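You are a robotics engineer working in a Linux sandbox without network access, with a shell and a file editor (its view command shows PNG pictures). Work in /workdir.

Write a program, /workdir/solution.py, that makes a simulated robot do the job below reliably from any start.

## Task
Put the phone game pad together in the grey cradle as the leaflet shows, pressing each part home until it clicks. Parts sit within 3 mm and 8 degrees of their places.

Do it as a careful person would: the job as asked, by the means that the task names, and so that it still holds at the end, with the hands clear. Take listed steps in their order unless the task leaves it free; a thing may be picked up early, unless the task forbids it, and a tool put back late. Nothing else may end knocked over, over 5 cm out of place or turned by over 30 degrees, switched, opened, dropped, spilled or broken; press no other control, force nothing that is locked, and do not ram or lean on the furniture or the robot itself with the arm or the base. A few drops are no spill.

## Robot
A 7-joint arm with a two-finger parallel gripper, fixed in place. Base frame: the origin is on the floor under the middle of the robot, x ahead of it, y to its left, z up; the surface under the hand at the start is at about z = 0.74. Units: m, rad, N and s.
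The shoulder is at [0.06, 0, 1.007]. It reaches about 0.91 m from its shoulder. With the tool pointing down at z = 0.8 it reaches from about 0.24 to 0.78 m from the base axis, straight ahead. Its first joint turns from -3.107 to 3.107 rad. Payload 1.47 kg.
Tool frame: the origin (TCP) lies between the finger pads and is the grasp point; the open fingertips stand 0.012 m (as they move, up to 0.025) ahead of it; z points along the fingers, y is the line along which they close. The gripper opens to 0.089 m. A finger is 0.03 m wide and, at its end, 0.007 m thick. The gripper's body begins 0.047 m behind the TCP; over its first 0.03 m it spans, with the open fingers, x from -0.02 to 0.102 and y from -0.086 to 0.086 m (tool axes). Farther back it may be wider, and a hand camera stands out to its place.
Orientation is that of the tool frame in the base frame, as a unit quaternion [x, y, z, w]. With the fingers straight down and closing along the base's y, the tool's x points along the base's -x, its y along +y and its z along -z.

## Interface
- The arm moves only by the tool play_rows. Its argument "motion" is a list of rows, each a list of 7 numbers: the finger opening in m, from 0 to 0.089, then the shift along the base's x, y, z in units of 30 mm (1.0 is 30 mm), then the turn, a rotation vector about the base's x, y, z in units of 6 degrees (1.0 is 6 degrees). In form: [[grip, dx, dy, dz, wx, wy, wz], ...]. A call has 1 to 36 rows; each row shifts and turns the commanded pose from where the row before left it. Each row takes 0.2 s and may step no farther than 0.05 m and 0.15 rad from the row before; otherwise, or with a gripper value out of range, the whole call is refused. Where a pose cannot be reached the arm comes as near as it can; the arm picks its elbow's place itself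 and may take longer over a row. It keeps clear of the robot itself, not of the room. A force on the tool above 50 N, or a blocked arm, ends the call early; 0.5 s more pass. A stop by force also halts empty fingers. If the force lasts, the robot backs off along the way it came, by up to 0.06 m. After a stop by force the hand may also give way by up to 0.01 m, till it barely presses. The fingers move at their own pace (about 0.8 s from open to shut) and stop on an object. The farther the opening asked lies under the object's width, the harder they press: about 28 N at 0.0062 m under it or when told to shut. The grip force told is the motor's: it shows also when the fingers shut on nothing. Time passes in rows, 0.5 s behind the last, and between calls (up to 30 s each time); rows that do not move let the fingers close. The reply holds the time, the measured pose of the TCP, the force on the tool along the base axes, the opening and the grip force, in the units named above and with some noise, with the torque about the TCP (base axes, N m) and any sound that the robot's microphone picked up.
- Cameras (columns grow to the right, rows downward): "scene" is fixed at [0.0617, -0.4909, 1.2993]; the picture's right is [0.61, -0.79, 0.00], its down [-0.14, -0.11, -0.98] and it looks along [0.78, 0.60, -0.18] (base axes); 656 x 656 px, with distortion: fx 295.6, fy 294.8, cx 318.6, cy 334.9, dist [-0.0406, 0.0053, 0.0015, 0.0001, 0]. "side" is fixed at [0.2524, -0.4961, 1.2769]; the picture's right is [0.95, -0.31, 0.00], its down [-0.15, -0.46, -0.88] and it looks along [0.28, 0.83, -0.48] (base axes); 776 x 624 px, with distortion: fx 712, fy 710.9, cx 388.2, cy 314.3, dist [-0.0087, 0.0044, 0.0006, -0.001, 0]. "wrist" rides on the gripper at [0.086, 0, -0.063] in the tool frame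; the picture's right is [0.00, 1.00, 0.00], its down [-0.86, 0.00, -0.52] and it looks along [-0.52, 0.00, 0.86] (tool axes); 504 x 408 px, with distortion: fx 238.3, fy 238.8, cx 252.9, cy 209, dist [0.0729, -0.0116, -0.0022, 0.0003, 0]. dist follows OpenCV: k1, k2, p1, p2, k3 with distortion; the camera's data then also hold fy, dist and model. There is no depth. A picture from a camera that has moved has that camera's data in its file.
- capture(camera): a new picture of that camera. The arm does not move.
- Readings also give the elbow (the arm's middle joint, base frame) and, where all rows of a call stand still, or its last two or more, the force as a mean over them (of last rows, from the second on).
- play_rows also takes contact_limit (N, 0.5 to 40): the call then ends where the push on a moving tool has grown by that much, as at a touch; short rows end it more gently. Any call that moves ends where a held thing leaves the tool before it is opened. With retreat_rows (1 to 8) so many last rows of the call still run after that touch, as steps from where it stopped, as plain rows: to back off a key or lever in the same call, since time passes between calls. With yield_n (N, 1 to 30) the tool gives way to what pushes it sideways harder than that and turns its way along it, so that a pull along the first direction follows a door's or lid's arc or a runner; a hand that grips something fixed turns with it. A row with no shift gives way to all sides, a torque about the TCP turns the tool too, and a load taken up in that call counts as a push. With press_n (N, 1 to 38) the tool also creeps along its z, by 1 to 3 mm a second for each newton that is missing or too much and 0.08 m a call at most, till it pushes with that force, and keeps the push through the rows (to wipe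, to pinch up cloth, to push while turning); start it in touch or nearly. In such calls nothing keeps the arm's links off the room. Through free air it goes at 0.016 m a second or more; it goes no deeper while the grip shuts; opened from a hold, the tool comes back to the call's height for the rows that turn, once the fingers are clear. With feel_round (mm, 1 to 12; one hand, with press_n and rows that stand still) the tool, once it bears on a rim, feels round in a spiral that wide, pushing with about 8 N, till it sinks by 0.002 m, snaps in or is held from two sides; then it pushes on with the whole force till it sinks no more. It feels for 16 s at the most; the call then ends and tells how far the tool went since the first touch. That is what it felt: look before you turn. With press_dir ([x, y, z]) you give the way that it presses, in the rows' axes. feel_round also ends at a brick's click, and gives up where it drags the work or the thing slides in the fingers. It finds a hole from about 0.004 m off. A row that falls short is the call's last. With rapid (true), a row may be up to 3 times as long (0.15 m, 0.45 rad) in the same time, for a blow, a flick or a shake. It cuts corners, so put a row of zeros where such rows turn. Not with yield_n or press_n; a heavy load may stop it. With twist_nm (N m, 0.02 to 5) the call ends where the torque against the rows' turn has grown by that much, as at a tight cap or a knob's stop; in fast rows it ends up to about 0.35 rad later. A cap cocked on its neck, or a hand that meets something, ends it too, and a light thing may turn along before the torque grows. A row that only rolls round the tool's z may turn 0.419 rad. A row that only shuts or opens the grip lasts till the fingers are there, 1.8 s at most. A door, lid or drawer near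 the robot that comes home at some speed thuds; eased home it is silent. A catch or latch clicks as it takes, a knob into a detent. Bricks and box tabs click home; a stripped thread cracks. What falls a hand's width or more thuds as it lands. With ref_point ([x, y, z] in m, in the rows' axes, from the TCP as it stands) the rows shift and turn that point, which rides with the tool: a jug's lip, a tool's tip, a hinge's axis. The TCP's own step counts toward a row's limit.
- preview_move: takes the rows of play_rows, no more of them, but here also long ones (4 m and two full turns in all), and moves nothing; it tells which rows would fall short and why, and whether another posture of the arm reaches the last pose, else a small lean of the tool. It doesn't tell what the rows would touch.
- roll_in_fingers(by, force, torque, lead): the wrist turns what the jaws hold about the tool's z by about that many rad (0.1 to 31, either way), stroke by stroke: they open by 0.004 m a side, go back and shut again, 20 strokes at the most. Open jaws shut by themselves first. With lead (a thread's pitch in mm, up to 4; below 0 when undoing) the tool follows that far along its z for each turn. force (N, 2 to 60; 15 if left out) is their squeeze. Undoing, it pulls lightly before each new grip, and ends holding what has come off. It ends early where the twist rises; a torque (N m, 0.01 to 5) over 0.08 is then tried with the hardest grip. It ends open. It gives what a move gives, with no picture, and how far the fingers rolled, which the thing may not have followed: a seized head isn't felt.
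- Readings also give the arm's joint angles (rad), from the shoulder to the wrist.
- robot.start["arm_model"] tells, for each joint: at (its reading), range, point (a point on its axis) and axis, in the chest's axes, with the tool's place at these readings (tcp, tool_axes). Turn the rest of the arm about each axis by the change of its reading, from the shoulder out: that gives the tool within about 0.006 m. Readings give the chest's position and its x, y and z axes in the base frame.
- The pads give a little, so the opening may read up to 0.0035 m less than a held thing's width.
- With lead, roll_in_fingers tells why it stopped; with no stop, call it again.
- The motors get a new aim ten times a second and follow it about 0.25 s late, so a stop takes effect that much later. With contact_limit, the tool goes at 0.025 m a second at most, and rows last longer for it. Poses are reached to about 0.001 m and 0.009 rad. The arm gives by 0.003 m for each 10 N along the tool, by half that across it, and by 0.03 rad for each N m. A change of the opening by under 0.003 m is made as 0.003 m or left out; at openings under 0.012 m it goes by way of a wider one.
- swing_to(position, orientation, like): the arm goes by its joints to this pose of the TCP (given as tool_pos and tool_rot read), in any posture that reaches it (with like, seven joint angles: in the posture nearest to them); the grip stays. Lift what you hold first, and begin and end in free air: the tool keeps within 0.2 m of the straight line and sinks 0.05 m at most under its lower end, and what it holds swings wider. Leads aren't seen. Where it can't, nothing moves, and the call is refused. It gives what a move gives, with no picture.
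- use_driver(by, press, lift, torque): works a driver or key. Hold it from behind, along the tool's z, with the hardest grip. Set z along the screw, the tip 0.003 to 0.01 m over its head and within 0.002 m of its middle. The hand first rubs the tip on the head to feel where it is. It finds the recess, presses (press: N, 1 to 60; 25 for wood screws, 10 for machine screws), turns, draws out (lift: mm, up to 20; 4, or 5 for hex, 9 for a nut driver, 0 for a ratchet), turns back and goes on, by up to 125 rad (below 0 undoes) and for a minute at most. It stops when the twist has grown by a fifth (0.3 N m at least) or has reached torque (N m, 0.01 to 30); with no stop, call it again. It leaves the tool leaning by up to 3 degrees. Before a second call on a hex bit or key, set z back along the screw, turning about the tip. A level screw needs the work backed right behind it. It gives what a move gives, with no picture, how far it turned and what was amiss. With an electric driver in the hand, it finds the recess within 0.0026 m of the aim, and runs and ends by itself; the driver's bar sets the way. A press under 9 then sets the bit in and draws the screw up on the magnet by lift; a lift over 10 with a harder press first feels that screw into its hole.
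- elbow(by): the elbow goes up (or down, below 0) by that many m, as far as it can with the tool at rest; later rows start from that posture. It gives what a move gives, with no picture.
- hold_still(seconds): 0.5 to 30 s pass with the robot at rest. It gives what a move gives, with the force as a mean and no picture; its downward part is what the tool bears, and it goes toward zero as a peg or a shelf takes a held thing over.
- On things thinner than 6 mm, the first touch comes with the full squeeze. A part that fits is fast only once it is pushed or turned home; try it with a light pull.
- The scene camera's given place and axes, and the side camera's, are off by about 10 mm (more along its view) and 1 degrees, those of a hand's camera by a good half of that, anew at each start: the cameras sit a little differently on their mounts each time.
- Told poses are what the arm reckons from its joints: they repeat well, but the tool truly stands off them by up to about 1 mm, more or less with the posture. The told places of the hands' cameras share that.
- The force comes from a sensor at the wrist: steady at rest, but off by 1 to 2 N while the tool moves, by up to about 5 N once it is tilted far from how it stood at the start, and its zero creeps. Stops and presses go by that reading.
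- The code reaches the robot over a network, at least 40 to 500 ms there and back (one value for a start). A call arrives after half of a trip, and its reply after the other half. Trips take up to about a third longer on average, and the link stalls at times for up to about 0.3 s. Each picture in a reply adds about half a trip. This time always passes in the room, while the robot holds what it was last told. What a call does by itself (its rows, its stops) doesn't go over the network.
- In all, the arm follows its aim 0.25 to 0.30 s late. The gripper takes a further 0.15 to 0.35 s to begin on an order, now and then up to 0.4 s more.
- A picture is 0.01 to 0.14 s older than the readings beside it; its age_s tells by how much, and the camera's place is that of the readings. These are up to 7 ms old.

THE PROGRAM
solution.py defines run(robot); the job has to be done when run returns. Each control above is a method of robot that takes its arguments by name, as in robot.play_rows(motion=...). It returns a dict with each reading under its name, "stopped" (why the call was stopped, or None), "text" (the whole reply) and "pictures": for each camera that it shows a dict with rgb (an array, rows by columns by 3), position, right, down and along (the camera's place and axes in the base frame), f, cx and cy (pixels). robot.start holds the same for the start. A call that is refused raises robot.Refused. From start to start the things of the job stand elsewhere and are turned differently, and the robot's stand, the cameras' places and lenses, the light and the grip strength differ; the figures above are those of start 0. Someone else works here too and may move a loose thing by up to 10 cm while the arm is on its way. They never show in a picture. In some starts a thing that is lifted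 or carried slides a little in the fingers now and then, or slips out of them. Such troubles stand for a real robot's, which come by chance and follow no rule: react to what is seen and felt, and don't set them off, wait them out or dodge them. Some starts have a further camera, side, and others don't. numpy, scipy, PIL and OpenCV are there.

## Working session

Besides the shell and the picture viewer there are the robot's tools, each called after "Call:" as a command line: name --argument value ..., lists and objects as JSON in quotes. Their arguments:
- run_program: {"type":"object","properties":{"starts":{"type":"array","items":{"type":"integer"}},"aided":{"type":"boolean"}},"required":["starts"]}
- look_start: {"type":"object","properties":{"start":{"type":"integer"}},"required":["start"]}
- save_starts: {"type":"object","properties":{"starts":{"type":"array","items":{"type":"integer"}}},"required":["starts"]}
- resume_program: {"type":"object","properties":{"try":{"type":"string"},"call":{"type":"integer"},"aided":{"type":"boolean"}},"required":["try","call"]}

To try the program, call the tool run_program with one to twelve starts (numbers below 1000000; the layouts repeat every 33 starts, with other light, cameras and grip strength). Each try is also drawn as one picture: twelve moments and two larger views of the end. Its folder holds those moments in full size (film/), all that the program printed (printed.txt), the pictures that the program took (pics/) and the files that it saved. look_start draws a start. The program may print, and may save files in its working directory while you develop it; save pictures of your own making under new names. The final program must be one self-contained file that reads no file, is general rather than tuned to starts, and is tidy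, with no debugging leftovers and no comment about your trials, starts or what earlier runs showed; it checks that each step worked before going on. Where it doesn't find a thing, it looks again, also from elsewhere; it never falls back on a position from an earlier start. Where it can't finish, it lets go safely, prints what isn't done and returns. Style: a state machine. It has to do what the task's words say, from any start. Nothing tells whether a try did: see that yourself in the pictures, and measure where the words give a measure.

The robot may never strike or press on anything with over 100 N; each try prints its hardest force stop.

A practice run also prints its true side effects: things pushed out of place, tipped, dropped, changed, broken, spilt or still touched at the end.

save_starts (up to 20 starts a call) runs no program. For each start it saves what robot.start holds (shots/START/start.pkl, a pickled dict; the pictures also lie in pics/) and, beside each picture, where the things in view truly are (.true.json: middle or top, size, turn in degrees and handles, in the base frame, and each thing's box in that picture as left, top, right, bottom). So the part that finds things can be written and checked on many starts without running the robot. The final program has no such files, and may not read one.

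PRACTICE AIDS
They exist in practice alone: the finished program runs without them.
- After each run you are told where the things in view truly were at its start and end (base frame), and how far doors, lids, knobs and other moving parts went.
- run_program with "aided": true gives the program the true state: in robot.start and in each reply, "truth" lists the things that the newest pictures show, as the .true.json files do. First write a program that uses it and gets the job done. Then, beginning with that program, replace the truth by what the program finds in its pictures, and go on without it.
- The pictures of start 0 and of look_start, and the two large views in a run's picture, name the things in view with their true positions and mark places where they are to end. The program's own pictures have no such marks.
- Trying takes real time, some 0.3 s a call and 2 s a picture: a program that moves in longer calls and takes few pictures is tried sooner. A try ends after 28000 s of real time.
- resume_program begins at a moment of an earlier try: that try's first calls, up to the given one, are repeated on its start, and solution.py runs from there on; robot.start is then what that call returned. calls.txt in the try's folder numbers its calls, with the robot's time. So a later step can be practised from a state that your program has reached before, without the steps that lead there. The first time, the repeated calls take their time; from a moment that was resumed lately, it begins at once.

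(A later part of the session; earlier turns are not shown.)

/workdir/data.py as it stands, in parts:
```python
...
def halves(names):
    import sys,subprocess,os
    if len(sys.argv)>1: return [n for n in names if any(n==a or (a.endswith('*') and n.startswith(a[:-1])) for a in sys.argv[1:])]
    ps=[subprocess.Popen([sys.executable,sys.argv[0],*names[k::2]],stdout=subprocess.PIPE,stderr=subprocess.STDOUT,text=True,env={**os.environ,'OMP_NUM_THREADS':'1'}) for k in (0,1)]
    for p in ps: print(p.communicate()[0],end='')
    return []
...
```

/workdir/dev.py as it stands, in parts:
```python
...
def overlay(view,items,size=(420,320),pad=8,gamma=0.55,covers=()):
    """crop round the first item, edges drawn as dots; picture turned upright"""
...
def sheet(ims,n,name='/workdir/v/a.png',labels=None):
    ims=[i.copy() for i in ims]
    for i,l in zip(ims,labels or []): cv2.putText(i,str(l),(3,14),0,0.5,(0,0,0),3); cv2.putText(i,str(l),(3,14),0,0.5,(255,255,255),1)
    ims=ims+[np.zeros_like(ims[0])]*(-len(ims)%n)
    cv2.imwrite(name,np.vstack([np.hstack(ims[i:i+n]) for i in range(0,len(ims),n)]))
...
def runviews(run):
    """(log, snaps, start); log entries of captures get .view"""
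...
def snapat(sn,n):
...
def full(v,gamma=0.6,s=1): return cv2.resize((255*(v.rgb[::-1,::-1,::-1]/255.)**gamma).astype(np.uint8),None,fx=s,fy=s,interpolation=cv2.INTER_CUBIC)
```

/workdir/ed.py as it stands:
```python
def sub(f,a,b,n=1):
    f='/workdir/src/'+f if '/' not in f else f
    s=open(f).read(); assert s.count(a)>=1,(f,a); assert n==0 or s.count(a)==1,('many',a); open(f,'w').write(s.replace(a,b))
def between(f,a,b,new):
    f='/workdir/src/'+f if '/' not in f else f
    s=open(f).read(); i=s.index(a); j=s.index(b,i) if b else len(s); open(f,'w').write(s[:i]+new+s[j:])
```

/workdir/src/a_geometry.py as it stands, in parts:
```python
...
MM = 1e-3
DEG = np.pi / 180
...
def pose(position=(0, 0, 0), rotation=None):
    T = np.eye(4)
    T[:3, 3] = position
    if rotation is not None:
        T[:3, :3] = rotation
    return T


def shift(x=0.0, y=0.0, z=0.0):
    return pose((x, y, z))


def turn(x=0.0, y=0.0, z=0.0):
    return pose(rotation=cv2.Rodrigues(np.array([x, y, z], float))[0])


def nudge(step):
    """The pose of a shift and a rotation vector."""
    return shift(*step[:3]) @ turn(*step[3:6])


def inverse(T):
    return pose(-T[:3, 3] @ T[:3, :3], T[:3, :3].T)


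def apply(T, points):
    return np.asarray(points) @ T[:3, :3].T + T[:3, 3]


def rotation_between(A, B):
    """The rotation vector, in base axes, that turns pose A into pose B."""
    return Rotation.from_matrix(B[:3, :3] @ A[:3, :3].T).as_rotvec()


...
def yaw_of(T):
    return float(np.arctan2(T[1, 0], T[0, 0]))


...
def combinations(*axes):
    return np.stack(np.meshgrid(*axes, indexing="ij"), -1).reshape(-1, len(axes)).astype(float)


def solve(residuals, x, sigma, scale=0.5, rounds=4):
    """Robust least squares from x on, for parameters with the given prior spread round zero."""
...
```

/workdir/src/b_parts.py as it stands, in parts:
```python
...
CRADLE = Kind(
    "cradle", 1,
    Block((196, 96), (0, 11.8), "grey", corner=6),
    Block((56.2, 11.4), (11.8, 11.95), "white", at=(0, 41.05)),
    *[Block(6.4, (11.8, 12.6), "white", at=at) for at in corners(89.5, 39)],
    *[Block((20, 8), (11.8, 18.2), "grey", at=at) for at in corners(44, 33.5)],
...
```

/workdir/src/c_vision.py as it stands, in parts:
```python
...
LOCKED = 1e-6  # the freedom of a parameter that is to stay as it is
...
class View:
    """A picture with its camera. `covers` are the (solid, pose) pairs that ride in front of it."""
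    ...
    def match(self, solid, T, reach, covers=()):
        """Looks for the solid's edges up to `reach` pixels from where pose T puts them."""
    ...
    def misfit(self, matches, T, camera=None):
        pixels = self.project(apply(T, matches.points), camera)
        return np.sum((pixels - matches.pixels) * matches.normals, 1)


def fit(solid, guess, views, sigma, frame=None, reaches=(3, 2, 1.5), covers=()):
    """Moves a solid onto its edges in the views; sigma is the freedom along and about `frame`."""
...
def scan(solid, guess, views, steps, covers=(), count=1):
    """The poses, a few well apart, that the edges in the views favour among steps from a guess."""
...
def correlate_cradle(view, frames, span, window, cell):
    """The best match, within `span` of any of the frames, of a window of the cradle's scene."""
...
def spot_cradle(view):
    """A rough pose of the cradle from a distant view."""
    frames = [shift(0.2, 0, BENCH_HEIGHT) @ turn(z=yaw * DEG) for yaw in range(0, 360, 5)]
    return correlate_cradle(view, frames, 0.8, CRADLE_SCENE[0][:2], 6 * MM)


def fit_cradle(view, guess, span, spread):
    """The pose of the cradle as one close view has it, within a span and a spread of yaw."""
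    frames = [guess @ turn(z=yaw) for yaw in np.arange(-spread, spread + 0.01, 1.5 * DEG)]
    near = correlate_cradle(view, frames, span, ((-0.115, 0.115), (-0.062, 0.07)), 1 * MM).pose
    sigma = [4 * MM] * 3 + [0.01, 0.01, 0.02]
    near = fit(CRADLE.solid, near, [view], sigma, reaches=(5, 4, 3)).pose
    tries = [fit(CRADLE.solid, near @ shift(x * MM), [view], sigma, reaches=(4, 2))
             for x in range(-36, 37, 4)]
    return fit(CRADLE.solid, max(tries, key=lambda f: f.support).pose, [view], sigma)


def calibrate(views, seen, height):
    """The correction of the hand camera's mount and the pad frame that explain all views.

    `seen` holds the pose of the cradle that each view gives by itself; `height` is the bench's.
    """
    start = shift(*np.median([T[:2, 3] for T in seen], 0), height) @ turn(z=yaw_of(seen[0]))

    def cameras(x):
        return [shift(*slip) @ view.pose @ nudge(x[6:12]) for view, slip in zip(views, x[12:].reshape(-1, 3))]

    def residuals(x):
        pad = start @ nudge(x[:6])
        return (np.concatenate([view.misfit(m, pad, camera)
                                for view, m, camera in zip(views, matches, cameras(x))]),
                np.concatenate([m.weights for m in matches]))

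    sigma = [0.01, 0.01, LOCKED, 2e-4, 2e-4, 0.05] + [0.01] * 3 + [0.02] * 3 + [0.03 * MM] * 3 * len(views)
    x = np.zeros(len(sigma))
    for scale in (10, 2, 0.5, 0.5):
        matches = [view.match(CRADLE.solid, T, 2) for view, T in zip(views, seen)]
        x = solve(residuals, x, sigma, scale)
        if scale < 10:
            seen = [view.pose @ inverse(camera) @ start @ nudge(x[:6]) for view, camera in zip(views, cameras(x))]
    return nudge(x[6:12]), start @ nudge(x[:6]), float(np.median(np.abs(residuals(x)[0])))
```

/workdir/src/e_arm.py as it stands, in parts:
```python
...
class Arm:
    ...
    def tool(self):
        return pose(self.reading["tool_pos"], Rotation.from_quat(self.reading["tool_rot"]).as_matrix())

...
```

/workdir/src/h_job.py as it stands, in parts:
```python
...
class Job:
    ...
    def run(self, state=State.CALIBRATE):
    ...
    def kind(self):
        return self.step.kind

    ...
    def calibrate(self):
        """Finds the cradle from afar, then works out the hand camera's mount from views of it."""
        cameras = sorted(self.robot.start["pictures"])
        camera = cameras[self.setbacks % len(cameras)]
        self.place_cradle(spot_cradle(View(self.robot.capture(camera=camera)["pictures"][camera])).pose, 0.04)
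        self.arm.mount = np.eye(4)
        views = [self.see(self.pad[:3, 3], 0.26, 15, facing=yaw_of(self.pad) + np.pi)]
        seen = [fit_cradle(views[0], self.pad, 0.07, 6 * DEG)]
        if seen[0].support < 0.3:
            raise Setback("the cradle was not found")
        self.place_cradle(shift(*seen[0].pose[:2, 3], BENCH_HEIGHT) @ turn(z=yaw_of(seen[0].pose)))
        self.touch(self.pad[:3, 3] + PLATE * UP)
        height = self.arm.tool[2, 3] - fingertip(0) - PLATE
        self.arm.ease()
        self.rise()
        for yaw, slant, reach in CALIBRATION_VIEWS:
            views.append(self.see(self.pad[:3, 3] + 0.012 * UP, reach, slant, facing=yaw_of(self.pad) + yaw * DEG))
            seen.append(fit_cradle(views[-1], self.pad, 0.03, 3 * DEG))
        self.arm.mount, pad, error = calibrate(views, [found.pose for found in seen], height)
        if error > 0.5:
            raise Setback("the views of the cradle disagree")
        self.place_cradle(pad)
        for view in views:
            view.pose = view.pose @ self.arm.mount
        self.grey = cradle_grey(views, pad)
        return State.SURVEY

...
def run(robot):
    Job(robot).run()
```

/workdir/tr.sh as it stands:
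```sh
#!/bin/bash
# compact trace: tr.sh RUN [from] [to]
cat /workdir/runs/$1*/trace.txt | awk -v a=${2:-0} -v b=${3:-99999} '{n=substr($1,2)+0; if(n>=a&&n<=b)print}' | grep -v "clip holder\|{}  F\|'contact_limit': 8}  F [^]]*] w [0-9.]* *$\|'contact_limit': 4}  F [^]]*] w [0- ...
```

```bash
cd /workdir && grep -v "find \|fit " runs/021_start105/trace.txt | sed -n '/LOCATE 16/,$p' | cut -c1-190 | head -60; ls runs/021_start106 | head; ls runs/021_start106/pics | wc -l
```

```text
[533 t1110] LOCATE 16 phone clip
[538 t1119]     refine [192.3 -35.9  18.5] y-170.6 t90.0 1.52
[538 t1119]   at [192.3 -36.   18.4] y-170.6 t90.0 plan BENCH [-106.  -240.    14.4] y-90.0 t90.0 w30/38 l0>0 [ 0.  -6.2 44.8] cpu76
[538 t1119] PICK 16 phone clip
[541 t1153]     {}  F [ 0.9 -1.5  0.1] w 0.0375  
[542 t1155]     {'contact_limit': 8}  F [ 0.8 -1.3  0.3] w 0.0375  
[543 t1156]     {'contact_limit': 4}  F [ 0.5 -1.5  0.5] w 0.0375  
[544 t1158]     {}  F [ 0.7 -1.7  0.8] w 0.03  
[544 t1158] CARRY 16 phone clip
[547 t1162] SET_DOWN 16 phone clip
[548 t1165]     {'contact_limit': 2}  F [ 0.5 -1.6  1.1] w 0.03 stopped in row 9: lim was asked; the commanded pose now lies on the ro 
[549 t1167]     {}  F [ 0.9 -1.7  0.7] w 0.0381  
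[550 t1168]     {}  F [ 0.8 -1.6 -0.1] w 0.0381  
[550 t1168] LOCATE 16 phone clip
[555 t1175]     refine [-106.  -240.5   14.4] y-90.2 t90.0 1.56
[555 t1175]   at [-106.  -240.4   14.5] y-90.3 t90.0 plan BENCH [-194.  -240.    14.4] y90.0 t90.0 w30/38 l0>0 [-0.  -6.2 45. ] cpu67
[555 t1175] PICK 16 phone clip
[559 t1212]     {}  F [ 0.8 -1.8  0.4] w 0.0375  
[560 t1214]     {'contact_limit': 8}  F [ 0.9 -1.9  0.5] w 0.0375  
[561 t1215]     {'contact_limit': 4}  F [ 1.2 -1.6  0.7] w 0.0375  
[562 t1217]     {}  F [ 1.1 -1.8  0.9] w 0.03  
[562 t1217] CARRY 16 phone clip
[566 t1225] SET_DOWN 16 phone clip
[567 t1228]     {'contact_limit': 2}  F [ 0.7 -1.7  0.9] w 0.03 stopped in row 9: lim was asked; the commanded pose now lies on the ro 
[568 t1229]     {}  F [ 0.9 -2.   0.7] w 0.0381  
[569 t1230]     {}  F [ 1.1 -2.4  0.3] w 0.0375  
[569 t1230] LOCATE 16 phone clip
[574 t1238]     refine [-194.2 -239.5   14.6] y90.2 t90.0 1.55
[574 t1238]   at [-194.2 -239.5   14.6] y90.2 t90.0 plan BENCH [-194.  -240.    14.4] y90.0 t90.0 w30/38 l0>0 [ 0.  -6.2 45. ] cpu81
[574 t1238] PICK 16 phone clip
[578 t1276]     {}  F [ 1.1 -1.7  0.3] w 0.0375  
[579 t1277]     {'contact_limit': 8}  F [ 1.2 -1.7  0.7] w 0.0375  
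[580 t1279]     {'contact_limit': 4}  F [ 1.2 -1.8  0.4] w 0.0375  
[581 t1280]     {}  F [ 1.2 -1.8  0.6] w 0.03  
[581 t1280] CARRY 16 phone clip
[584 t1283] SET_DOWN 16 phone clip
[585 t1286]     {'contact_limit': 2}  F [ 1.2 -1.7  1. ] w 0.03 stopped in row 9: lim was asked; the commanded pose now lies on the ro 
[586 t1287]     {}  F [ 1.3 -2.   0.6] w 0.0381  
[587 t1288]     {}  F [ 1.1 -2.1  0.2] w 0.0381  
[587 t1288] LOCATE 16 phone clip
[592 t1296]     refine [-193.5 -239.4   14.5] y89.7 t90.0 1.58
[592 t1296]   at [-193.5 -239.4   14.6] y89.7 t90.0 plan BENCH [-194.  -240.    14.4] y90.0 t90.0 w30/38 l12>12 [-0.  -5.2 44.7] cpu85
[592 t1296] PICK 16 phone clip
[596 t1333]     {}  F [ 0.8 -1.5  0.3] w 0.0375  
[597 t1334]     {'contact_limit': 8}  F [ 1.  -1.8  0.6] w 0.0375  
[598 t1336]     {'contact_limit': 4}  F [ 1.3 -1.6  0.8] w 0.0375  
[599 t1337]     {}  F [ 1.  -1.7  1.1] w 0.03  
[599 t1337] CARRY 16 phone clip
[602 t1340] SET_DOWN 16 phone clip
[603 t1343]     {'contact_limit': 2}  F [ 0.8 -1.5  1. ] w 0.03 stopped in row 9: lim was asked; the commanded pose now lies on the ro 
[604 t1344]     {}  F [ 0.9 -1.4  0.6] w 0.0381  
[605 t1345]     {}  F [ 1.5 -1.4  0.4] w 0.0381  
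[605 t1345] LOCATE 16 phone clip
[611 t1354]     refine [-195.3 -240.    14.8] y90.0 t90.0 1.57
[611 t1354]   at [-195.3 -240.    14.6] y90.0 t90.0 plan BENCH [-106.  -240.    14.4] y-90.0 t90.0 w30/38 l-12>-12 [-0.  -5.2 44.7] cpu71
[611 t1354] PICK 16 phone clip
[615 t1392]     {}  F [ 1.2 -1.5  0.8] w 0.0375  
[616 t1393]     {'contact_limit': 8}  F [ 1.2 -1.6  1. ] w 0.0375  
[617 t1394]     {'contact_limit': 4}  F [ 1.2 -1.9  1. ] w 0.0375  
[618 t1396]     {}  F [ 1.4 -2.1  1.3] w 0.03  
calls.txt
film
film.png
pics
printed.txt
solution.py
2034
```

```bash
cd /workdir && rm -rf runs/021_start106/pics runs/021_start105/pics runs/021_start68/pics; cat runs/021_start103/trace.txt | cut -c1-200; cat > t28.py <<'E'
exec(open('data.py').read())
import sys
log,sn,st=runviews(sys.argv[1]); V=[e['view'] for e in log if 'view' in e and int(sys.argv[2])<=e['n']<=int(sys.argv[3])]
sheet([full(v,s=float(sys.argv[5]) if len(sys.argv)>5 else 0.8) for v in V],int(sys.argv[4]),labels=[f'{v.n} {v.state}' for v in V])
E
OMP_NUM_THREADS=1 python t28.py 021_start103 0 27 4 0.7
```

```text
[0 t0] CALIBRATE 0 shell
[13 t36]     {'contact_limit': 2}  F [ 0.2 -0.2  0.4] w 0.0 stopped in row 13: lim was asked; the commanded pose now lies on the r 
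[40 t106]   !! Setback('the views of the cradle disagree')
[40 t106] RECOVER 0 shell
[40 t106] CALIBRATE 0 shell
[48 t138]     {'contact_limit': 2}  F [ 0.1 -0.2  0.6] w 0.0 stopped in row 13: lim was asked; the commanded pose now lies on the r 
[73 t208]   !! Setback('the views of the cradle disagree')
[73 t208] RECOVER 0 shell
[73 t208] CALIBRATE 0 shell
[77 t222]   !! Setback('the cradle was not found')
[77 t222] RECOVER 0 shell
[77 t222] CALIBRATE 0 shell
[84 t248]     {'contact_limit': 2}  F [ 0.2 -0.3  0.8] w 0.0 stopped in row 13: lim was asked; the commanded pose now lies on the r 
[111 t322]   !! Setback('the views of the cradle disagree')
[111 t322] RECOVER 0 shell
[111 t322] CALIBRATE 0 shell
[119 t355]     {'contact_limit': 2}  F [0.2 0.1 0.7] w 0.0 stopped in row 14: lim was asked; the commanded pose now lies on the r 
[144 t424]   !! Setback('the views of the cradle disagree')
[144 t424] RECOVER 0 shell
[144 t424] CALIBRATE 0 shell
[148 t438]   !! Setback('the cradle was not found')
[148 t438] RECOVER 0 shell
[148 t438] FINISH 0 shell
```

View /workdir/v/a.png

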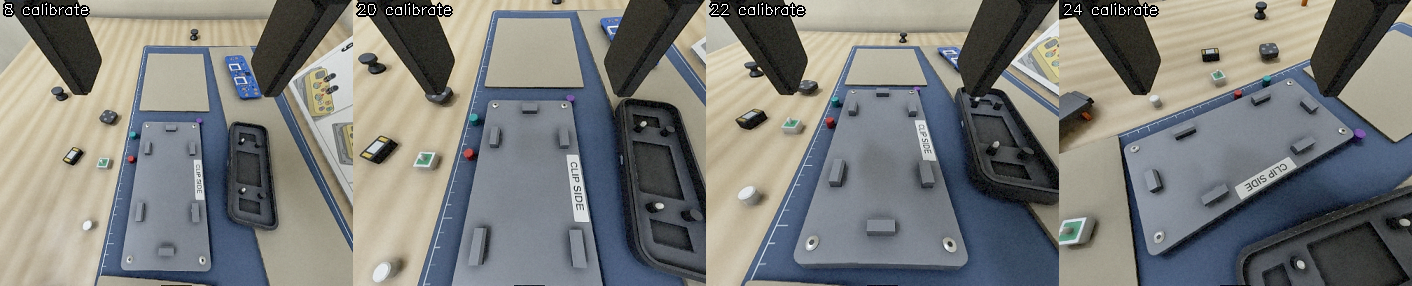

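```bash
cd /workdir && cat > t29.py <<'E'
exec(open('data.py').read())
import sys
def cal(name,lo=0,hi=45,show=False):
    log,sn,st=runviews(name); n1=[x[0] for x in sn if x[0]>lo][0]
    V=[e['view'] for e in log if 'view' in e and lo<=e['n']<=n1]
    pic=[e for e in log if e['n']>lo and e['pic'] is not None][0]['pic']
    pad=spot_cradle(View(pic)).pose; seen=[fit_cradle(V[0],pad,0.07,6*DEG)]
    pad=shift(*seen[0].pose[:2,3],0.74)@turn(z=yaw_of(seen[0].pose))
    seen+=[fit_cradle(v,pad,0.03,3*DEG) for v in V[1:]]
    m,p,err=calibrate(V,[s.pose for s in seen],0.7403)
    print(name,round(err,2),(m[:3,3]*1000).round(1),[round(s.support,2) for s in seen])
    if show:
        for s in seen: print((apply(inverse(p),s.pose[:3,3])*1000).round(1),(rotation_between(p,s.pose)/DEG).round(1))
        sheet([overlay(v,[(CRADLE.solid,s.pose)],size=(480,330)) for v,s in zip(V,seen)],3)
if __name__=='__main__':
    cal('021_start103',show=True); cal('021_start103',40)
    for n in ('021_start99','021_start100','021_start107','021_start108'): cal(n)
E
OMP_NUM_THREADS=1 python t29.py
```

```text
021_start103 0.55 [ 1.3 -0.3  6.1] [0.89, 0.53, 0.51, 0.58, 0.5, 0.51, 0.53, 0.56, 0.45]
[ 9.4 -1.6 10.3] [-0.3  0.1 -0.3]
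[-1.   1.8 -1.2] [ 0.2 -1.2 -0.2]
[5.3 1.2 1. ] [ 2.3 -0.6  0.9]
[2.  4.4 5.8] [ 1.2 -0.7 -0.5]
[-2.8 -2.6  1.8] [-0.2  0.1 -0.4]
[ 3.8 -3.2  1.9] [ 0.3  0.4 -0.3]
[-2.9  1.9 -0.6] [-3.1 -3.7 -1.2]
[-6.5  0.2  0.7] [-0.8 -2.7 -0.9]
[-2.7  4.1  2.2] [ 1.6 -3.  -0.7]
021_start103 0.53 [ 1.7 -1.4  8.5] [0.43, 0.89, 0.54, 0.5, 0.59, 0.51, 0.51, 0.54, 0.49, 0.43]
021_start99 0.25 [ 2.4 -0.9  5. ] [0.81, 0.48, 0.56, 0.8, 0.41, 0.46, 0.8, 0.54, 0.8]
021_start100 0.3 [ 0.5  3.9 -2.1] [0.79, 0.81, 0.74, 0.82, 0.73, 0.74, 0.82, 0.74, 0.83]
021_start107 0.28 [ -2.1   4.7 -10. ] [0.8, 0.5, 0.38, 0.46, 0.47, 0.41, 0.58, 0.31, 0.49]
021_start108 0.21 [3.2 7.1 5.2] [0.87, 0.89, 0.82, 0.92, 0.83, 0.8, 0.91, 0.87, 0.92]
```

View /workdir/v/a.png

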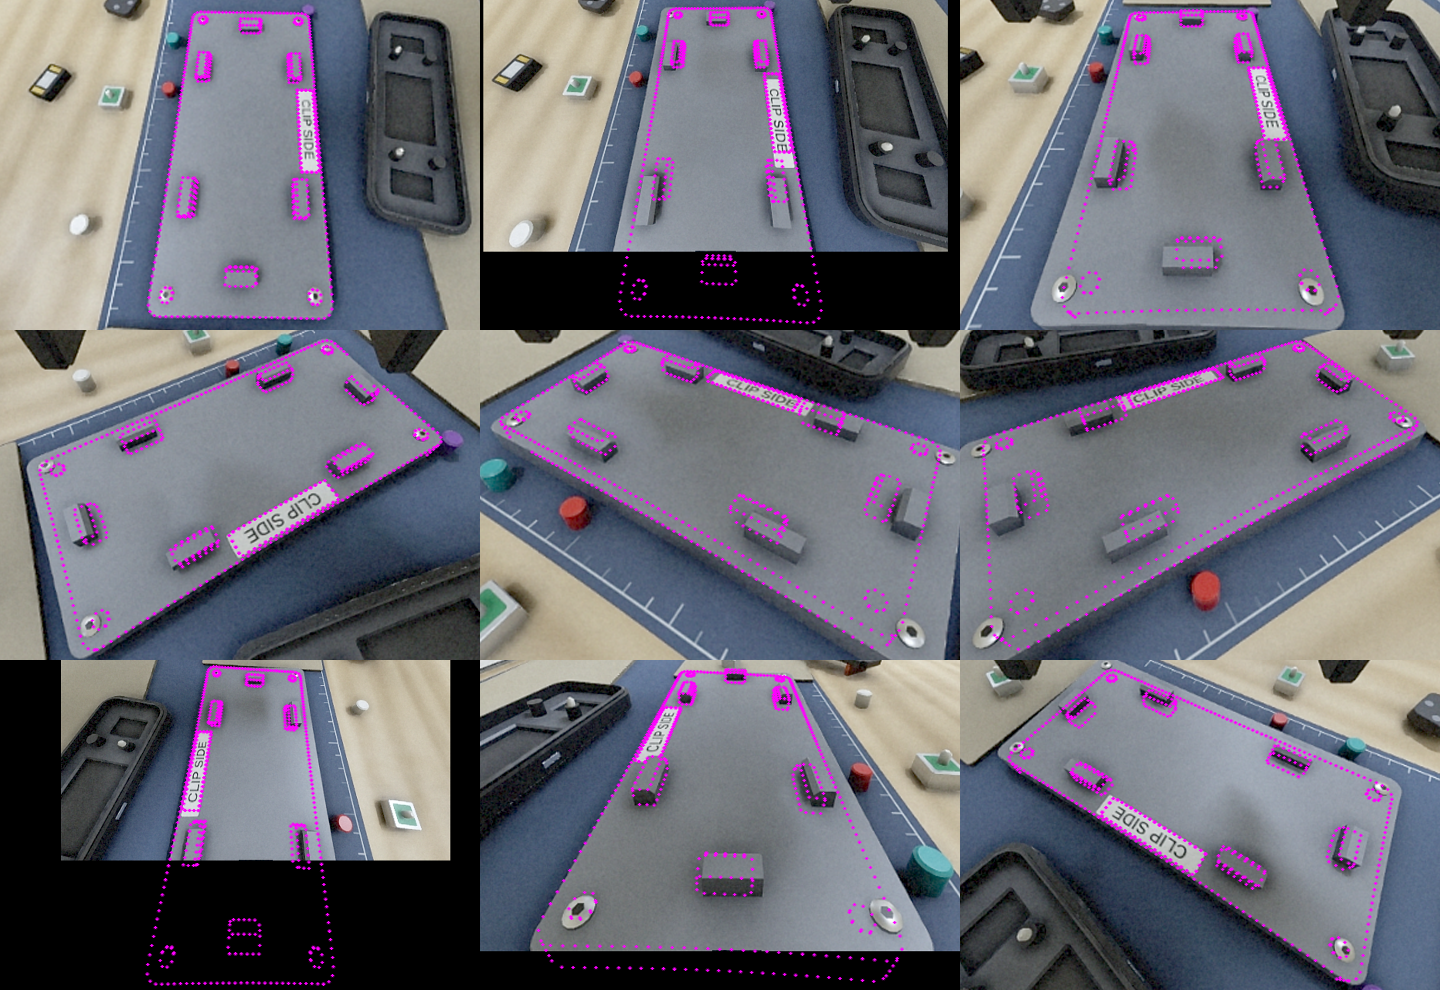

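```bash
cd /workdir && python - <<'E'
from ed import *
between('c_vision.py','def fit_cradle','def calibrate','''def fit_cradle(view, guess, span, spread):
    """The pose of the cradle as one close view has it, within a span and a spread of yaw."""
    sigma, found = [6 * MM] * 3 + [0.015, 0.015, 0.02], []
    for height in np.arange(-20, 21, 5) * MM:
        frames = [guess @ shift(z=height) @ turn(z=yaw) for yaw in np.arange(-spread, spread + 0.01, 1.5 * DEG)]
        near = correlate_cradle(view, frames, span, ((-0.115, 0.115), (-0.062, 0.07)), 1.5 * MM).pose
        steps = combinations(spread_of(0.03, 1.5 * MM), spread_of(4 * MM, MM), 0, 0, 0, spread_of(DEG, DEG))
        steps[:, :3] = steps[:, :3] @ near[:3, :3].T
        found.append(scan(CRADLE.solid, near, [view], steps)[0])
    tries = [fit(CRADLE.solid, T, [view], sigma, reaches=(5, 4, 3, 2))
             for T, _ in sorted(found, key=lambda f: -f.support)[:4]]
    return fit(CRADLE.solid, max(tries, key=lambda f: f.support).pose, [view], sigma)


'''.replace('spread_of','SPREAD').replace('spread','slack').replace('SPREAD','spread').replace('a slack of yaw','some slack in yaw'))
between('c_vision.py','def calibrate',None,'''def calibrate(views, seen, height):
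    """The correction of the hand camera's mount, the pad frame, and how well they explain all views.

    `seen` holds the fit of the cradle that each view gives by itself; `height` is the bench's.
    """
    supports = np.array([found.support for found in seen])
    trusted = supports >= min(0.8 * supports.max(), np.sort(supports)[-3])
    seen = [found.pose for found in seen]
    start = shift(*np.median([T[:2, 3] for T in seen], 0), height) @ turn(z=yaw_of(seen[supports.argmax()]))

    def cameras(x):
        return [shift(*slip) @ view.pose @ nudge(x[6:12]) for view, slip in zip(views, x[12:].reshape(-1, 3))]

    def residuals(x):
        pad = start @ nudge(x[:6])
        return (np.concatenate([view.misfit(m, pad, camera)
                                for view, m, camera in zip(views, matches, cameras(x))]),
                np.concatenate([m.weights * trust for m, trust in zip(matches, trusted)]))

    sigma = [0.01, 0.01, LOCKED, 2e-4, 2e-4, 0.05] + [0.01] * 3 + [0.02] * 3 + [0.03 * MM] * 3 * len(views)
    x = np.zeros(len(sigma))
    for scale in (10, 2, 0.5, 0.5, 0.5):
        matches = [view.match(CRADLE.solid, T, 2) for view, T in zip(views, seen)]
        x = solve(residuals, x, sigma, scale)
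        if scale < 10:
            seen = [view.pose @ inverse(camera) @ start @ nudge(x[:6]) for view, camera in zip(views, cameras(x))]
            trusted[:] = True
    misfits, weights = residuals(x)
    support = np.sum(weights * (np.abs(misfits) < 0.8)) / sum(m.expected for m in matches)
    return nudge(x[6:12]), start @ nudge(x[:6]), support
''')
E
cat > t29.py <<'E'
exec(open('data.py').read())
import sys,time
runs=sorted(d.split('/')[1] for p in ('017','018','020','021') for d in glob.glob(f'runs/{p}*/log.pkl') if '105' not in d)
for name in halves(runs):
    log,sn,st=runviews(name); n1=[x[0] for x in sn if x[0]>0][0]; t0=time.time()
    V=[e['view'] for e in log if 'view' in e and e['n']<=n1]
    pics=[e['pic'] for e in log if e['pic'] is not None and e['args']['camera']!='wrist']
    J=snapat(sn,n1); del log
    pad=spot_cradle(View(pics[0] if pics else st['pictures']['scene'])).pose; seen=[fit_cradle(V[0],pad,0.07,6*DEG)]
    pad=shift(*seen[0].pose[:2,3],0.74)@turn(z=yaw_of(seen[0].pose))
    seen+=[fit_cradle(v,pad,0.03,3*DEG) for v in V[1:]]
    m,p,err=calibrate(V,seen,J.pad[2,3])
    print(name,round(err,2),(m[:3,3]*1000).round(1),'d',((m-J.arm.mount)[:3,3]*1000).round(1),((p-J.pad)[:2,3]*1000).round(1),[int(s.support*100) for s in seen],f'{time.time()-t0:.0f}s',flush=True)
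E
time OMP_NUM_THREADS=1 python t29.py 2>&1 | sed 's/  */ /g'
```

```text
017_start29 0.85 [-4. -3.6 0.8] d [-0. -0. 0.] [-0. -0.] [90, 91, 77, 91, 83, 83, 92, 79, 91] 22s
018_start33 0.81 [-1.5 -0.8 -0.7] d [0. 0. 0.] [0. 0.] [84, 84, 79, 86, 80, 79, 87, 78, 86] 25s
018_start35 0.82 [ 2.2 -7.6 -3.6] d [-0. 0. 0.] [0. 0.] [83, 86, 80, 88, 80, 81, 87, 78, 83] 20s
018_start41 0.82 [-0.6 -4.3 1. ] d [-0. -0. -0.] [-0. 0.] [85, 87, 80, 87, 79, 80, 89, 80, 87] 18s
018_start52 0.84 [-1.2 -0.1 -4.3] d [0. 0. 0.] [0. 0.] [90, 91, 82, 89, 80, 80, 90, 83, 90] 19s
020_start67 0.84 [ 1.1 7. -0.9] d [ 0. -0. 0.] [ 0. -0.] [88, 90, 78, 89, 79, 80, 91, 86, 91] 19s
020_start70 0.8 [ 2.1 0.3 -4.1] d [-0. -0. 0.] [-0. 0.] [83, 86, 80, 87, 78, 77, 86, 78, 87] 16s
020_start72 0.83 [ 4.8 -2.6 -2.7] d [ 0. -0. 0.] [-0. 0.] [85, 88, 81, 90, 83, 81, 90, 77, 85] 14s
020_start75 0.84 [1.6 0.5 6. ] d [ 0. -0. -0.] [ 0. -0.] [86, 87, 80, 89, 81, 81, 91, 81, 91] 14s
020_start87 0.82 [ 6.1 -1. 3. ] d [-0. 0. 0.] [-0. -0.] [85, 85, 80, 88, 78, 76, 88, 82, 85] 10s
021_start100 0.75 [ 0.5 3.9 -2.2] d [-0. 0. 0.] [ 0. -0.] [79, 80, 74, 81, 73, 73, 82, 73, 82] 10s
021_start104 0.84 [4.5 5.4 1.3] d [ 0. -0. -0.] [-0. -0.] [89, 90, 81, 91, 79, 79, 92, 87, 89] 10s
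021_start108 0.86 [3.1 7.5 4.7] d [0. 0. 0.] [-0. -0.] [86, 89, 82, 91, 82, 79, 90, 87, 92] 10s
021_start68 0.75 [-3.2 -3.4 -0.1] d [0. 0. 0.] [-0. -0.] [76, 78, 74, 78, 68, 75, 78, 74, 80] 10s
017_start3 0.76 [-6.9 3.4 -2.4] d [-0. 0. 0.] [-0. 0.] [79, 82, 73, 82, 75, 76, 81, 74, 83] 23s
018_start34 0.85 [ 4.1 -2.3 -5.8] d [-0. 0. -0.] [-0. 0.] [90, 89, 81, 89, 80, 81, 90, 81, 89] 24s
018_start40 0.79 [-1.1 3.5 -1.7] d [-0. -0. 0.] [ 0. -0.] [81, 83, 73, 83, 73, 76, 84, 76, 84] 22s
018_start43 0.81 [ 4.5 2.9 -3.3] d [-0. -0. 0.] [0. 0.] [83, 86, 78, 85, 77, 78, 87, 79, 87] 18s
018_start56 0.83 [-1.5 0.8 -5.6] d [ 0. 0. -0.] [ 0. -0.] [88, 87, 81, 88, 78, 80, 90, 79, 90] 20s
020_start68 0.76 [-3.6 -3.3 -0.2] d [-0. 0. 0.] [-0. 0.] [76, 79, 74, 79, 70, 74, 79, 72, 80] 18s
020_start71 0.81 [1.1 4.6 1.7] d [-0. -0. 0.] [-0. 0.] [85, 85, 75, 84, 77, 77, 85, 77, 86] 13s
020_start73 0.77 [-3.4 -5.9 -0.9] d [-0. 0. 0.] [-0. 0.] [88, 81, 73, 79, 73, 77, 81, 71, 81] 17s
020_start82 0.84 [ 4. 3.9 -4.5] d [-0. -0. 0.] [-0. 0.] [88, 89, 80, 89, 81, 80, 90, 81, 89] 11s
020_start97 0.83 [ 3.1 -5.1 -2.3] d [-0. -0. 0.] [-0. -0.] [87, 87, 79, 87, 80, 80, 90, 78, 87] 10s
021_start103 0.84 [-0.5 0.2 13. ] d [-1.8 0.4 7. ] [-0.2 7.9] [89, 91, 82, 90, 80, 77, 92, 84, 90] 11s
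021_start107 0.76 [-2.1 4.4 -9.8] d [-0. -0.1 -0. ] [0. 0.] [79, 79, 75, 83, 74, 79, 82, 74, 82] 11s
021_start130 0.86 [-2.9 1.5 12.1] d [-0.7 0. 3.1] [-0.9 -0.8] [90, 92, 85, 91, 79, 80, 93, 85, 91] 10s
021_start99 0.76 [ 2.5 -0.7 4.8] d [0. 0. 0.] [-0. 0.] [80, 78, 76, 79, 72, 75, 80, 72, 79] 10s
real	3m54.598s
user	7m10.477s
sys	0m5.437s
```

```bash
cd /workdir && W=600 ./tr.sh 021_start108 45 175 | grep -v SURVEY; echo; W=600 ./tr.sh 021_start130 45 140 | grep -v SURVEY
```

```text
 | find shell 0.76 [-9.3 150.9 3.9] y-3.4 t0.0 | find cover 0.68 [241.3 121. 3.8] y3.3 t0.0 | find board 0.67 [-184.4 150.6 12. ] y3.3 t0.0 | find cell 0.63 [270.3 38.9 11.8] y-173.4 t0.0 | find phone clip 0.81 [14.6 -138.6 14.5] y150.0 t90.0 | find steering key 0.7 [-76.7 63. -0. ] y156.6 t0.0 | find stick module 0.6 [68.7 66.4 3.9] y103.3 t0.0 | find stick module 0.56 [157.2 6.3 3.9] y130.0 t0.0 | find thumb cap 0.8 [-180. -50.2 4.1] y76.6 t0.0 | find thumb cap 0.77 [-373.9 0.3 0.2] y96.6 t0.0 | find motor 0.62 [225.2 -91. -0.1] y136.6 t0.0 | find motor 0.57 [-53.3 -99. 0.1] y-156.7 t0.0 | f
[53] LOCATE 0 shell | refine [-9.9 150.2 4.3] y-2.0 t0.0 1.48 | fit shell [-0.09 -0.09 0. ] [-0. -0. -0.] 0.61 | at [-10. 150.1 3.9] y-2.0 t0.0 plan home w58/66 l12>12 [-4.4 0. 4.1] cpu8
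[58] PICK 0 shell | fit shell [-0.51 0.24 0. ] [-0. -0. -0.] 0.55
[64] CARRY 0 shell | fit shell [-0.15 0.1 0. ] [0. 0. 0.3] 0.22 | fit shell [0.01 0.02 0.08] [-0. -0.1 -0. ] 0.52 | fit cradle [-0.16 0.03 0. ] [0. 0. 0.1] 0.53
[67] SEAT 0 shell | c2 [-0.4 0.1 1.2] F [-0.2 -0.4 -0.1] LIM  | p5 [-0.5 0.2 1. ] F [-0.2 -1.7 4. ] | p1 [0.1 -0.4 1.2] F [-0.8 0.5 0.1] 
[73] INSPECT 0 shell | examine [0.4 -0. 12.3] y-0.1 t0.5 0.71
[78] ADVANCE 0 shell
[78] LOCATE 1 motor | refine [224.6 -91.2 -0.2] y135.5 t0.0 0.26 | fit motor [0.02 0.02 -0. ] [0. 0. 0.] 0.46 | !! Setback('it is not where it was expected')
[82] RECOVER 1 motor
[107] LOCATE 1 motor | refine [303.5 -99.4 -0.2] y112.3 t0.0 1.72 | fit motor [-0.03 0.02 -0. ] [-0. -0. -0.] 0.98 | at [303.4 -99.4 -0.1] y112.3 t0.0 plan home w24/32 l25>25 [-11.1 0. 10.6] cpu6
[115] PICK 1 motor | fit motor [0. -0.28 0. ] [0. 0. 0.1] 1.0
[124] CARRY 1 motor | fit motor [-1.05 0.19 0. ] [0. 0. 0.1] 0.84 | fit motor [-0.12 0.15 -0.04] [0. -0. 0.] 0.82 | fit cradle [-0.37 0.54 -0. ] [0. 0. 0.2] 0.84 | fit shell [-0.18 0.06 0. ] [0. 0. 0.2] 0.42
[128] SEAT 1 motor | c2 [-0.5 -0.5 2.5] F [-2.5 -1.1 -0.9] LIM  | p5 [-0.8 0.5 1.2] F [0.2 -2.4 5.6] | p10 [-0.7 0.3 1. ] F [0.6 -3.1 10.8] | p16 [-1. -0.1 -0.6] F [1.6 -4.9 18.3] snap | p1 [-1. -1.3 0.1] F [0.3 -0.9 1.2] 
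[136] ADVANCE 1 motor
[136] LOCATE 2 motor | refine [-53.1 -98.8 0.9] y-159.5 t0.0 1.74 | fit motor [-0.26 -0.1 0. ] [0. 0. 0.1] 0.8 | at [-53.4 -98.9 0.1] y-159.3 t0.0 plan home w24/32 l-25>-25 [-11.1 0. 10.6] cpu7
[140] PICK 2 motor | fit motor [-0.4 -0.35 0. ] [-0. -0. -0.3] 0.95
[146] CARRY 2 motor | fit motor [-0.03 0.17 -0. ] [0. 0. 0.6] 0.87 | fit motor [-0.03 0.14 -0. ] [0. -0. 0.4] 0.88 | fit cradle [-0.6 0.11 0. ] [-0. -0. -0.] 0.49 | fit shell [0.07 0.18 -0. ] [0. 0. 0.2] 0.3
[149] SEAT 2 motor | c2 [-0. -0.2 1.2] F [0.6 0.3 0.8] LIM  | p5 [-0.1 0.1 1.1] F [0.3 -0.1 4.1] | p10 [-0.2 -0. 0.9] F [0.8 -0.1 8.6] | p16 [-0.6 -0. -0.1] F [1. -0.7 15. ] snap | p1 [-0. -1.1 1.1] F [0.8 -0.4 4.8] pop
[157] INSPECT 2 motor | examine [53.6 -0.3 16.1] y179.9 t0.7 0.93
[161] PRESS 2 motor | c2 [0.3 0.4 36.1] F [-0.3 -0.2 0.8] LIM  | p4} [-0.1 0.8 36. ] F [0.3 0.2 3.3] | p10 [-0.5 1.2 35.9] F [0.9 -1.5 10.2] | p16 [-0.5 1.1 34.8] F [1.7 -2.1 14.8] snap | p1 [0.9 -1.3 35.2] F [0.1 0.1 0.7] 
[168] ADVANCE 2 motor
[168] LOCATE 3 cell | refine [268. 39.6 12.3] y-176.1 t0.0 1.57 | fit cell [0.13 -0.1 0. ] [-0. -0. -0.] 0.97 | at [268.1 39.5 11.8] y-176.1 t0.0 plan home w32/40 l0>0 [0. -0. 2.6] cpu5
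[172] PICK 3 cell | fit cell [-0.43 0.09 0. ] [0. 0. 0.3] 0.98


 | find shell 0.79 [44.4 163. 4. ] y20.0 t0.0 | find cover 0.64 [217.5 140.8 4. ] y176.6 t0.0 | find board 0.51 [-185.5 150.3 12. ] y3.3 t0.0 | find cell 0.49 [273. 38.9 12. ] y-173.4 t0.0 | find phone clip 0.8 [299.8 11. 14.4] y83.3 t90.0 | find steering key 0.8 [-279.4 -39. 4. ] y110.0 t0.0 | find stick module 0.75 [295.5 -188.7 4. ] y103.3 t0.0 | find stick module 0.56 [243.3 232.3 4. ] y110.0 t0.0 | find thumb cap 0.71 [-244. -185.1 4. ] y83.3 t0.0 | find thumb cap 0.64 [53.2 67.2 4. ] y96.6 t0.0 | find motor 0.49 [-152. -85.1 4. ] y103.3 t0.0 | find motor 0.46 [73.3 -87.7 -0. ] y-116.7 t0
[60] LOCATE 0 shell | refine [44.5 160.6 4.3] y19.3 t0.0 1.3 | fit shell [0.12 0.02 0. ] [0. -0. 0.] 0.49 | at [44.6 160.7 4. ] y19.4 t0.0 plan home w58/66 l0>-0 [0.5 -0. 2.4] cpu9
[65] PICK 0 shell | fit shell [-0.3 0.39 0. ] [-0. 0. -0.] 0.4
[73] CARRY 0 shell | fit shell [-0.02 0.33 0. ] [0. -0. 0.3] 0.29 | fit shell [-0.41 0.04 -0.07] [0. 0.3 0.3] 0.44 | fit cradle [0.57 0.51 0. ] [-0. 0. -0.2] 0.43
[76] SEAT 0 shell | c2 [-0.2 -0.2 9.3] F [-0. -0.3 0.1] LIM  | p5 [0.2 -1.5 6.3] F [-0.7 1. -0.7] | p10feel2.5} [-2.9 -1. 1.8] F [3.6 -7.4 10.4] | p1 [-2.9 -0.9 2.3] F [1.1 0.5 0.4] 
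[83] INSPECT 0 shell | examine [1.3 -0.8 13.2] y0.2 t1.5 0.57
[88] ADVANCE 0 shell
[88] LOCATE 1 motor | refine [-152.1 -84.9 2.3] y99.1 t9.2 1.09 | fit motor [0.05 -0.06 0. ] [-0. 0. -0.] 0.62 | at [-152.1 -84.9 2. ] y99.1 t9.2 plan home w24/32 l25>26 [-11. 0. 10.2] cpu7
[93] PICK 1 motor | fit motor [0.37 -1.28 -0. ] [-0. 0. -3.2] 0.67
[99] CARRY 1 motor | fit motor [-0.63 -0.62 -0. ] [-0. 0. -1.3] 0.42 | fit motor [0.01 -0.36 -0.23] [0. 0. 0.4] 0.39 | fit cradle [1.02 0.26 0. ] [-0. 0. -0.1] 0.65 | fit shell [-0.29 0.17 0. ] [-0. 0. -0.1] 0.36
[103] SEAT 1 motor | c2 [0. -0.4 4.1] F [-1.2 1.4 0.4] LIM  | p5 [-0.2 0.8 1.9] F [-0.9 0.1 5.1] | p10 [-0.1 0.7 1.8] F [-1.1 -0.6 9.1] | p16 [-0.2 0.5 1.6] F [-0.9 -0.4 14.9] | p24 [-0.1 0.4 -0. ] F [-1.7 1.1 21.7] | p1 [0.3 -2.1 -0.4] F [-1.6 2.3 2.8] 
[112] INSPECT 1 motor | examine [-46.8 -1.6 16.2] y0.6 t22.4 0.84 | !! Setback('it does not lie in its seat')
[117] RECOVER 1 motor
[117] LOCATE 1 motor | examine [-47.8 -1. 16.1] y0.4 t21.1 0.66 | at [-47.8 -1. 16.1] y0.4 t21.1 plan home w24/32 l12>33 [-10.3 -0. 12.5] cpu3
[121] PICK 1 motor | fit motor [-0.08 -0.82 -0. ] [0. -0. 0.5] 0.76
[127] CARRY 1 motor | fit motor [-2.58 0.6 0. ] [-0. 0. -0.5] 0.6 | fit motor [0.02 0.38 -0.2 ] [-0. 0. -0.1] 0.59 | fit cradle [1.42 0.27 0. ] [-0. 0. -0.1] 0.69 | fit shell [-0.61 0.08 0. ] [-0. 0. -0.1] 0.37
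[130] SEAT 1 motor | c2 [-1. -0.2 3.9] F [-4. 1.8 0.1] LIM  | p5 [-1. 0.6 1.9] F [-3.1 0.6 5.2] | p10 [-1.1 0.6 1.8] F [-2.9 0.8 8.4] | p16 [-1.4 0.2 0.6] F [-3.4 1.2 10.2] snap | p1 [-2. -0.6 0.9] F [-1. 3.8 0.3] 
[138] ADVANCE 1 motor
[138] LOCATE 2 motor
```

```bash
cd /workdir && python - <<'E'
from ed import *
sub('h_job.py','''        self.arm.mount, pad, error = calibrate(views, [found.pose for found in seen], height)
        if error > 0.5:''','''        self.arm.mount, pad, support = calibrate(views, seen, height)
        if support < 0.6:''')
E
W=900 ./tr.sh 021_start108 172 215 | grep -v "SURVEY\|find"; echo; W=500 ./tr.sh 021_start107 55 125 | grep -v "SURVEY\|find"; echo;  W=300 ./tr.sh 021_start99 470 510 | grep -v "SURVEY\|find"
```

```text
 | refine [268. 39.6 12.3] y-176.1 t0.0 1.57 | fit cell [0.13 -0.1 0. ] [-0. -0. -0.] 0.97 | at [268.1 39.5 11.8] y-176.1 t0.0 plan home w32/40 l0>0 [0. -0. 2.6] cpu5
[172] PICK 3 cell | fit cell [-0.43 0.09 0. ] [0. 0. 0.3] 0.98
[179] CARRY 3 cell | fit cell [-0.55 0.18 0. ] [-0. -0. -0.2] 0.9 | fit cell [0.01 0.17 0.08] [-0. 0. -0.3] 0.96 | fit cradle [-0.36 -0.03 0. ] [-0. -0. -0.] 0.91 | fit shell [-0.11 -0.28 0. ] [0. 0. 0.] 0.48
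[182] SEAT 3 cell | c2 [-0.2 0.4 1.7] F [0.1 -0.3 0.4] LIM  | p5 [-0.4 0.9 1.6] F [0.3 -1.3 4.5] | p1 [0.2 0.1 1.6] F [0.4 -1.1 2.3] 
[188] INSPECT 3 cell | examine [-5.2 6.4 23.7] y172.0 t11.2 0.1 | !! Setback('it is not where it was expected')
[192] RECOVER 3 cell


[55] LOCATE 0 shell | refine [-20.3 -163.4 0.3] y29.1 t0.0 1.41 | fit shell [0.05 -0.02 0. ] [-0. 0. -0.] 0.59 | at [-20.3 -163.4 -0. ] y29.1 t0.0 plan home w58/66 l0>-0 [0.5 0. 4.5] cpu9
[60] PICK 0 shell | fit shell [-0.33 -0.01 0. ] [-0. 0. -0.] 0.49
[67] CARRY 0 shell | fit shell [-0.51 -0.06 0. ] [0. -0. 0.] 0.38 | fit shell [-0.09 -0.04 0.07] [0. -0.6 0. ] 0.4 | fit cradle [-0.21 0.08 0. ] [-0. 0. -0.1] 0.81
[70] SEAT 0 shell | c2 [-0.5 0.1 0.1] F [-0. -0.1 0.3] LIM  | p5 [-0.5 0. -0.1] F [-0.2 0.2 3. ] | p1 [-0.3 -0.5 -0.2] F [0. 0.6 0.8] 
[76] INSPECT 0 shell | examine [-0.3 -0.3 12.2] y-0.0 t0.9 0.42 | !! Setback('it is not where it was expected')
[82] RECOVER 0 shell
[115] LOCATE 0 shell | refine [344. -44. -0.2] y-106.4 t0.0 0.03 | fit shell [-0.03 -0.08 -0. ] [-0. 0. -0.2] 0.14 | !! Setback('it is not where it was expected')
[121] RECOVER 0 shell


 | fit thumb cap [0.1 0.05 -0. ] [0. -0. 0.] 0.71
[475] CARRY 14 thumb cap | fit thumb cap [-0.12 0.13 0. ] [0. 0. -0.] 0.32 | fit thumb cap [0.07 0.04 -0.32] [-0. 0. -0.] 0.34 | fit cradle [-0.01 0.13 -0. ] [0. 0. 0.] 0.73 | fit cover [0.1 0.36 -0. ] [-0. -0. -0.1] 0.78
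[477] SEAT 14 thumb cap | c2 [-0.2 0. 1.1] F [0.6 0.8 0.4] LIM  | p5 [-0.4 0.4 0.9] F [1. 0.2 4.6] | p10 [-0.9 0.7 0.9] F [2.1 -0.8 10.1] | p16 [-0.4 0.3 -0.4] F [2.5 -0.9 15.2] snap | p1 [0.3 -0.7 -0.2] F [0.5 0.5 2.1] 
[485] ADVANCE 14 thumb cap
[485] LOCATE 15 thumb cap | refine [-321.5 62.6 -0.9] y90.1 t0.0 0.84 | fit thumb cap [0.32 -0.04 -0. ] [-0. -0. 0.] 0.28 | at [-321.2 62.6 0.1] y90.1 t0.0 plan BENCH [-150. -240. 0.] y-0.0 t0.0 w19/27 l-45>-45 [-10.6 0. 18.8] cpu8
[490] PICK 15 thumb cap | fit thumb cap [-0.48 -0.17 0. ] [0. -0. -0.] 0.09 | !! Setback('it has moved')
[493] RECOVER 15 thumb cap
[493] LOCATE 15 thumb cap | refine [-321.6 62.3 0.2] y90.1 t0.0 1.05 | fit thumb cap [-0.07 0.02 0. ] [0. -0. -0.] 0.43 | at [-321.6 62.4 0.1] y90.1 t0.0 plan BENCH [-150. -240. 0.] y-0.0 t0.0 w19/27 l-45>-45 [-10.6 0. 18.8] cpu8
[499] PICK 15 thumb cap | fit thumb cap [0.2 -0.07 -0. ] [0. 0. 0.] 0.03 | !! Setback('it has moved')
[502] RECOVER 15 thumb cap
[502] LOCATE 15 thumb cap | refine [-321.8 62.3 0. ] y90.1 t0.0 0.8 | fit thumb cap [0.04 -0.1 -0. ] [0. -0. 0.] 0.23 | at [-321.7 62.2 0.1] y90.1 t0.0 plan BENCH [-150. -240. 0.] y-0.0 t0.0 w19/27 l-45>-45 [-10.6 -0. 18.8] cpu8
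[507] PICK 15 thumb cap | fit thumb cap [0.08 0.03 -0. ] [-0. 0. 0.] 0.05 | !! Setback('it has moved')
[510] RECOVER 15 thumb cap
[510] LOCATE 15 thumb cap
```

```bash
cd /workdir && cat > t30.py <<'E'
"""t30.py RUN:n[:zoom] ... views with the job's part (as of that call) overlaid"""
exec(open('data.py').read())
import sys
ims=[];labs=[];cache={}
for a in sys.argv[1:]:
    run,ns,*pad=a.split(':')
    log,sn,st=runviews(run)
    for n in map(int,ns.split(',')):
        v=[e['view'] for e in log if 'view' in e and e['n']>=n][0]; J=snapat(sn,v.n-1)
        T=v.tool@inverse(J.hold) if J.hold is not None and v.state=='carry' else J.part.pose if J.part else J.seat_pose
        ims.append(overlay(v,[(J.kind.solid,T)],size=(400,320),pad=int(pad[0]) if pad else 25)); labs.append(f'{run[-3:]} {v.n} {v.state}')
sheet(ims,min(4,len(ims)),labels=labs)
E
grep -n capture runs/021_start107/calls.txt | awk '{printf "%s ",$1}' | sed 's/[0-9]*://g' | cut -c1-200; echo;  grep capture runs/021_start99/calls.txt | awk '$1>470{printf "%s ",$1}' | cut -c1-200; echo; grep capture runs/021_start108/calls.txt | awk '$1>165{printf "%s ",$1}' | cut -c1-100
```

```text
1 5 14 16 18 21 25 27 29 31 33 35 37 39 41 43 45 47 49 51 53 55 57 60 63 70 78 82 89 92 94 96 98 100 102 106 109 111 113 115 118 121 123 125 127 129 131 133 135 137 141 143 145 147 150 154 156 158 160

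471 477 487 490 493 496 499 502 504 507 510 512 515 520 523 526 531 534 537 542 

170 172 175 182 190 192 194 196 198 201 204 206 208 210 212 214 216 218 220 222 226 229 231 233 235 
```

```bash
cd /workdir && OMP_NUM_THREADS=1 python t30.py 021_start107:78,82:10 021_start108:182,190,192:60 021_start99:487,490,493:30
```

```text
(no output)
```

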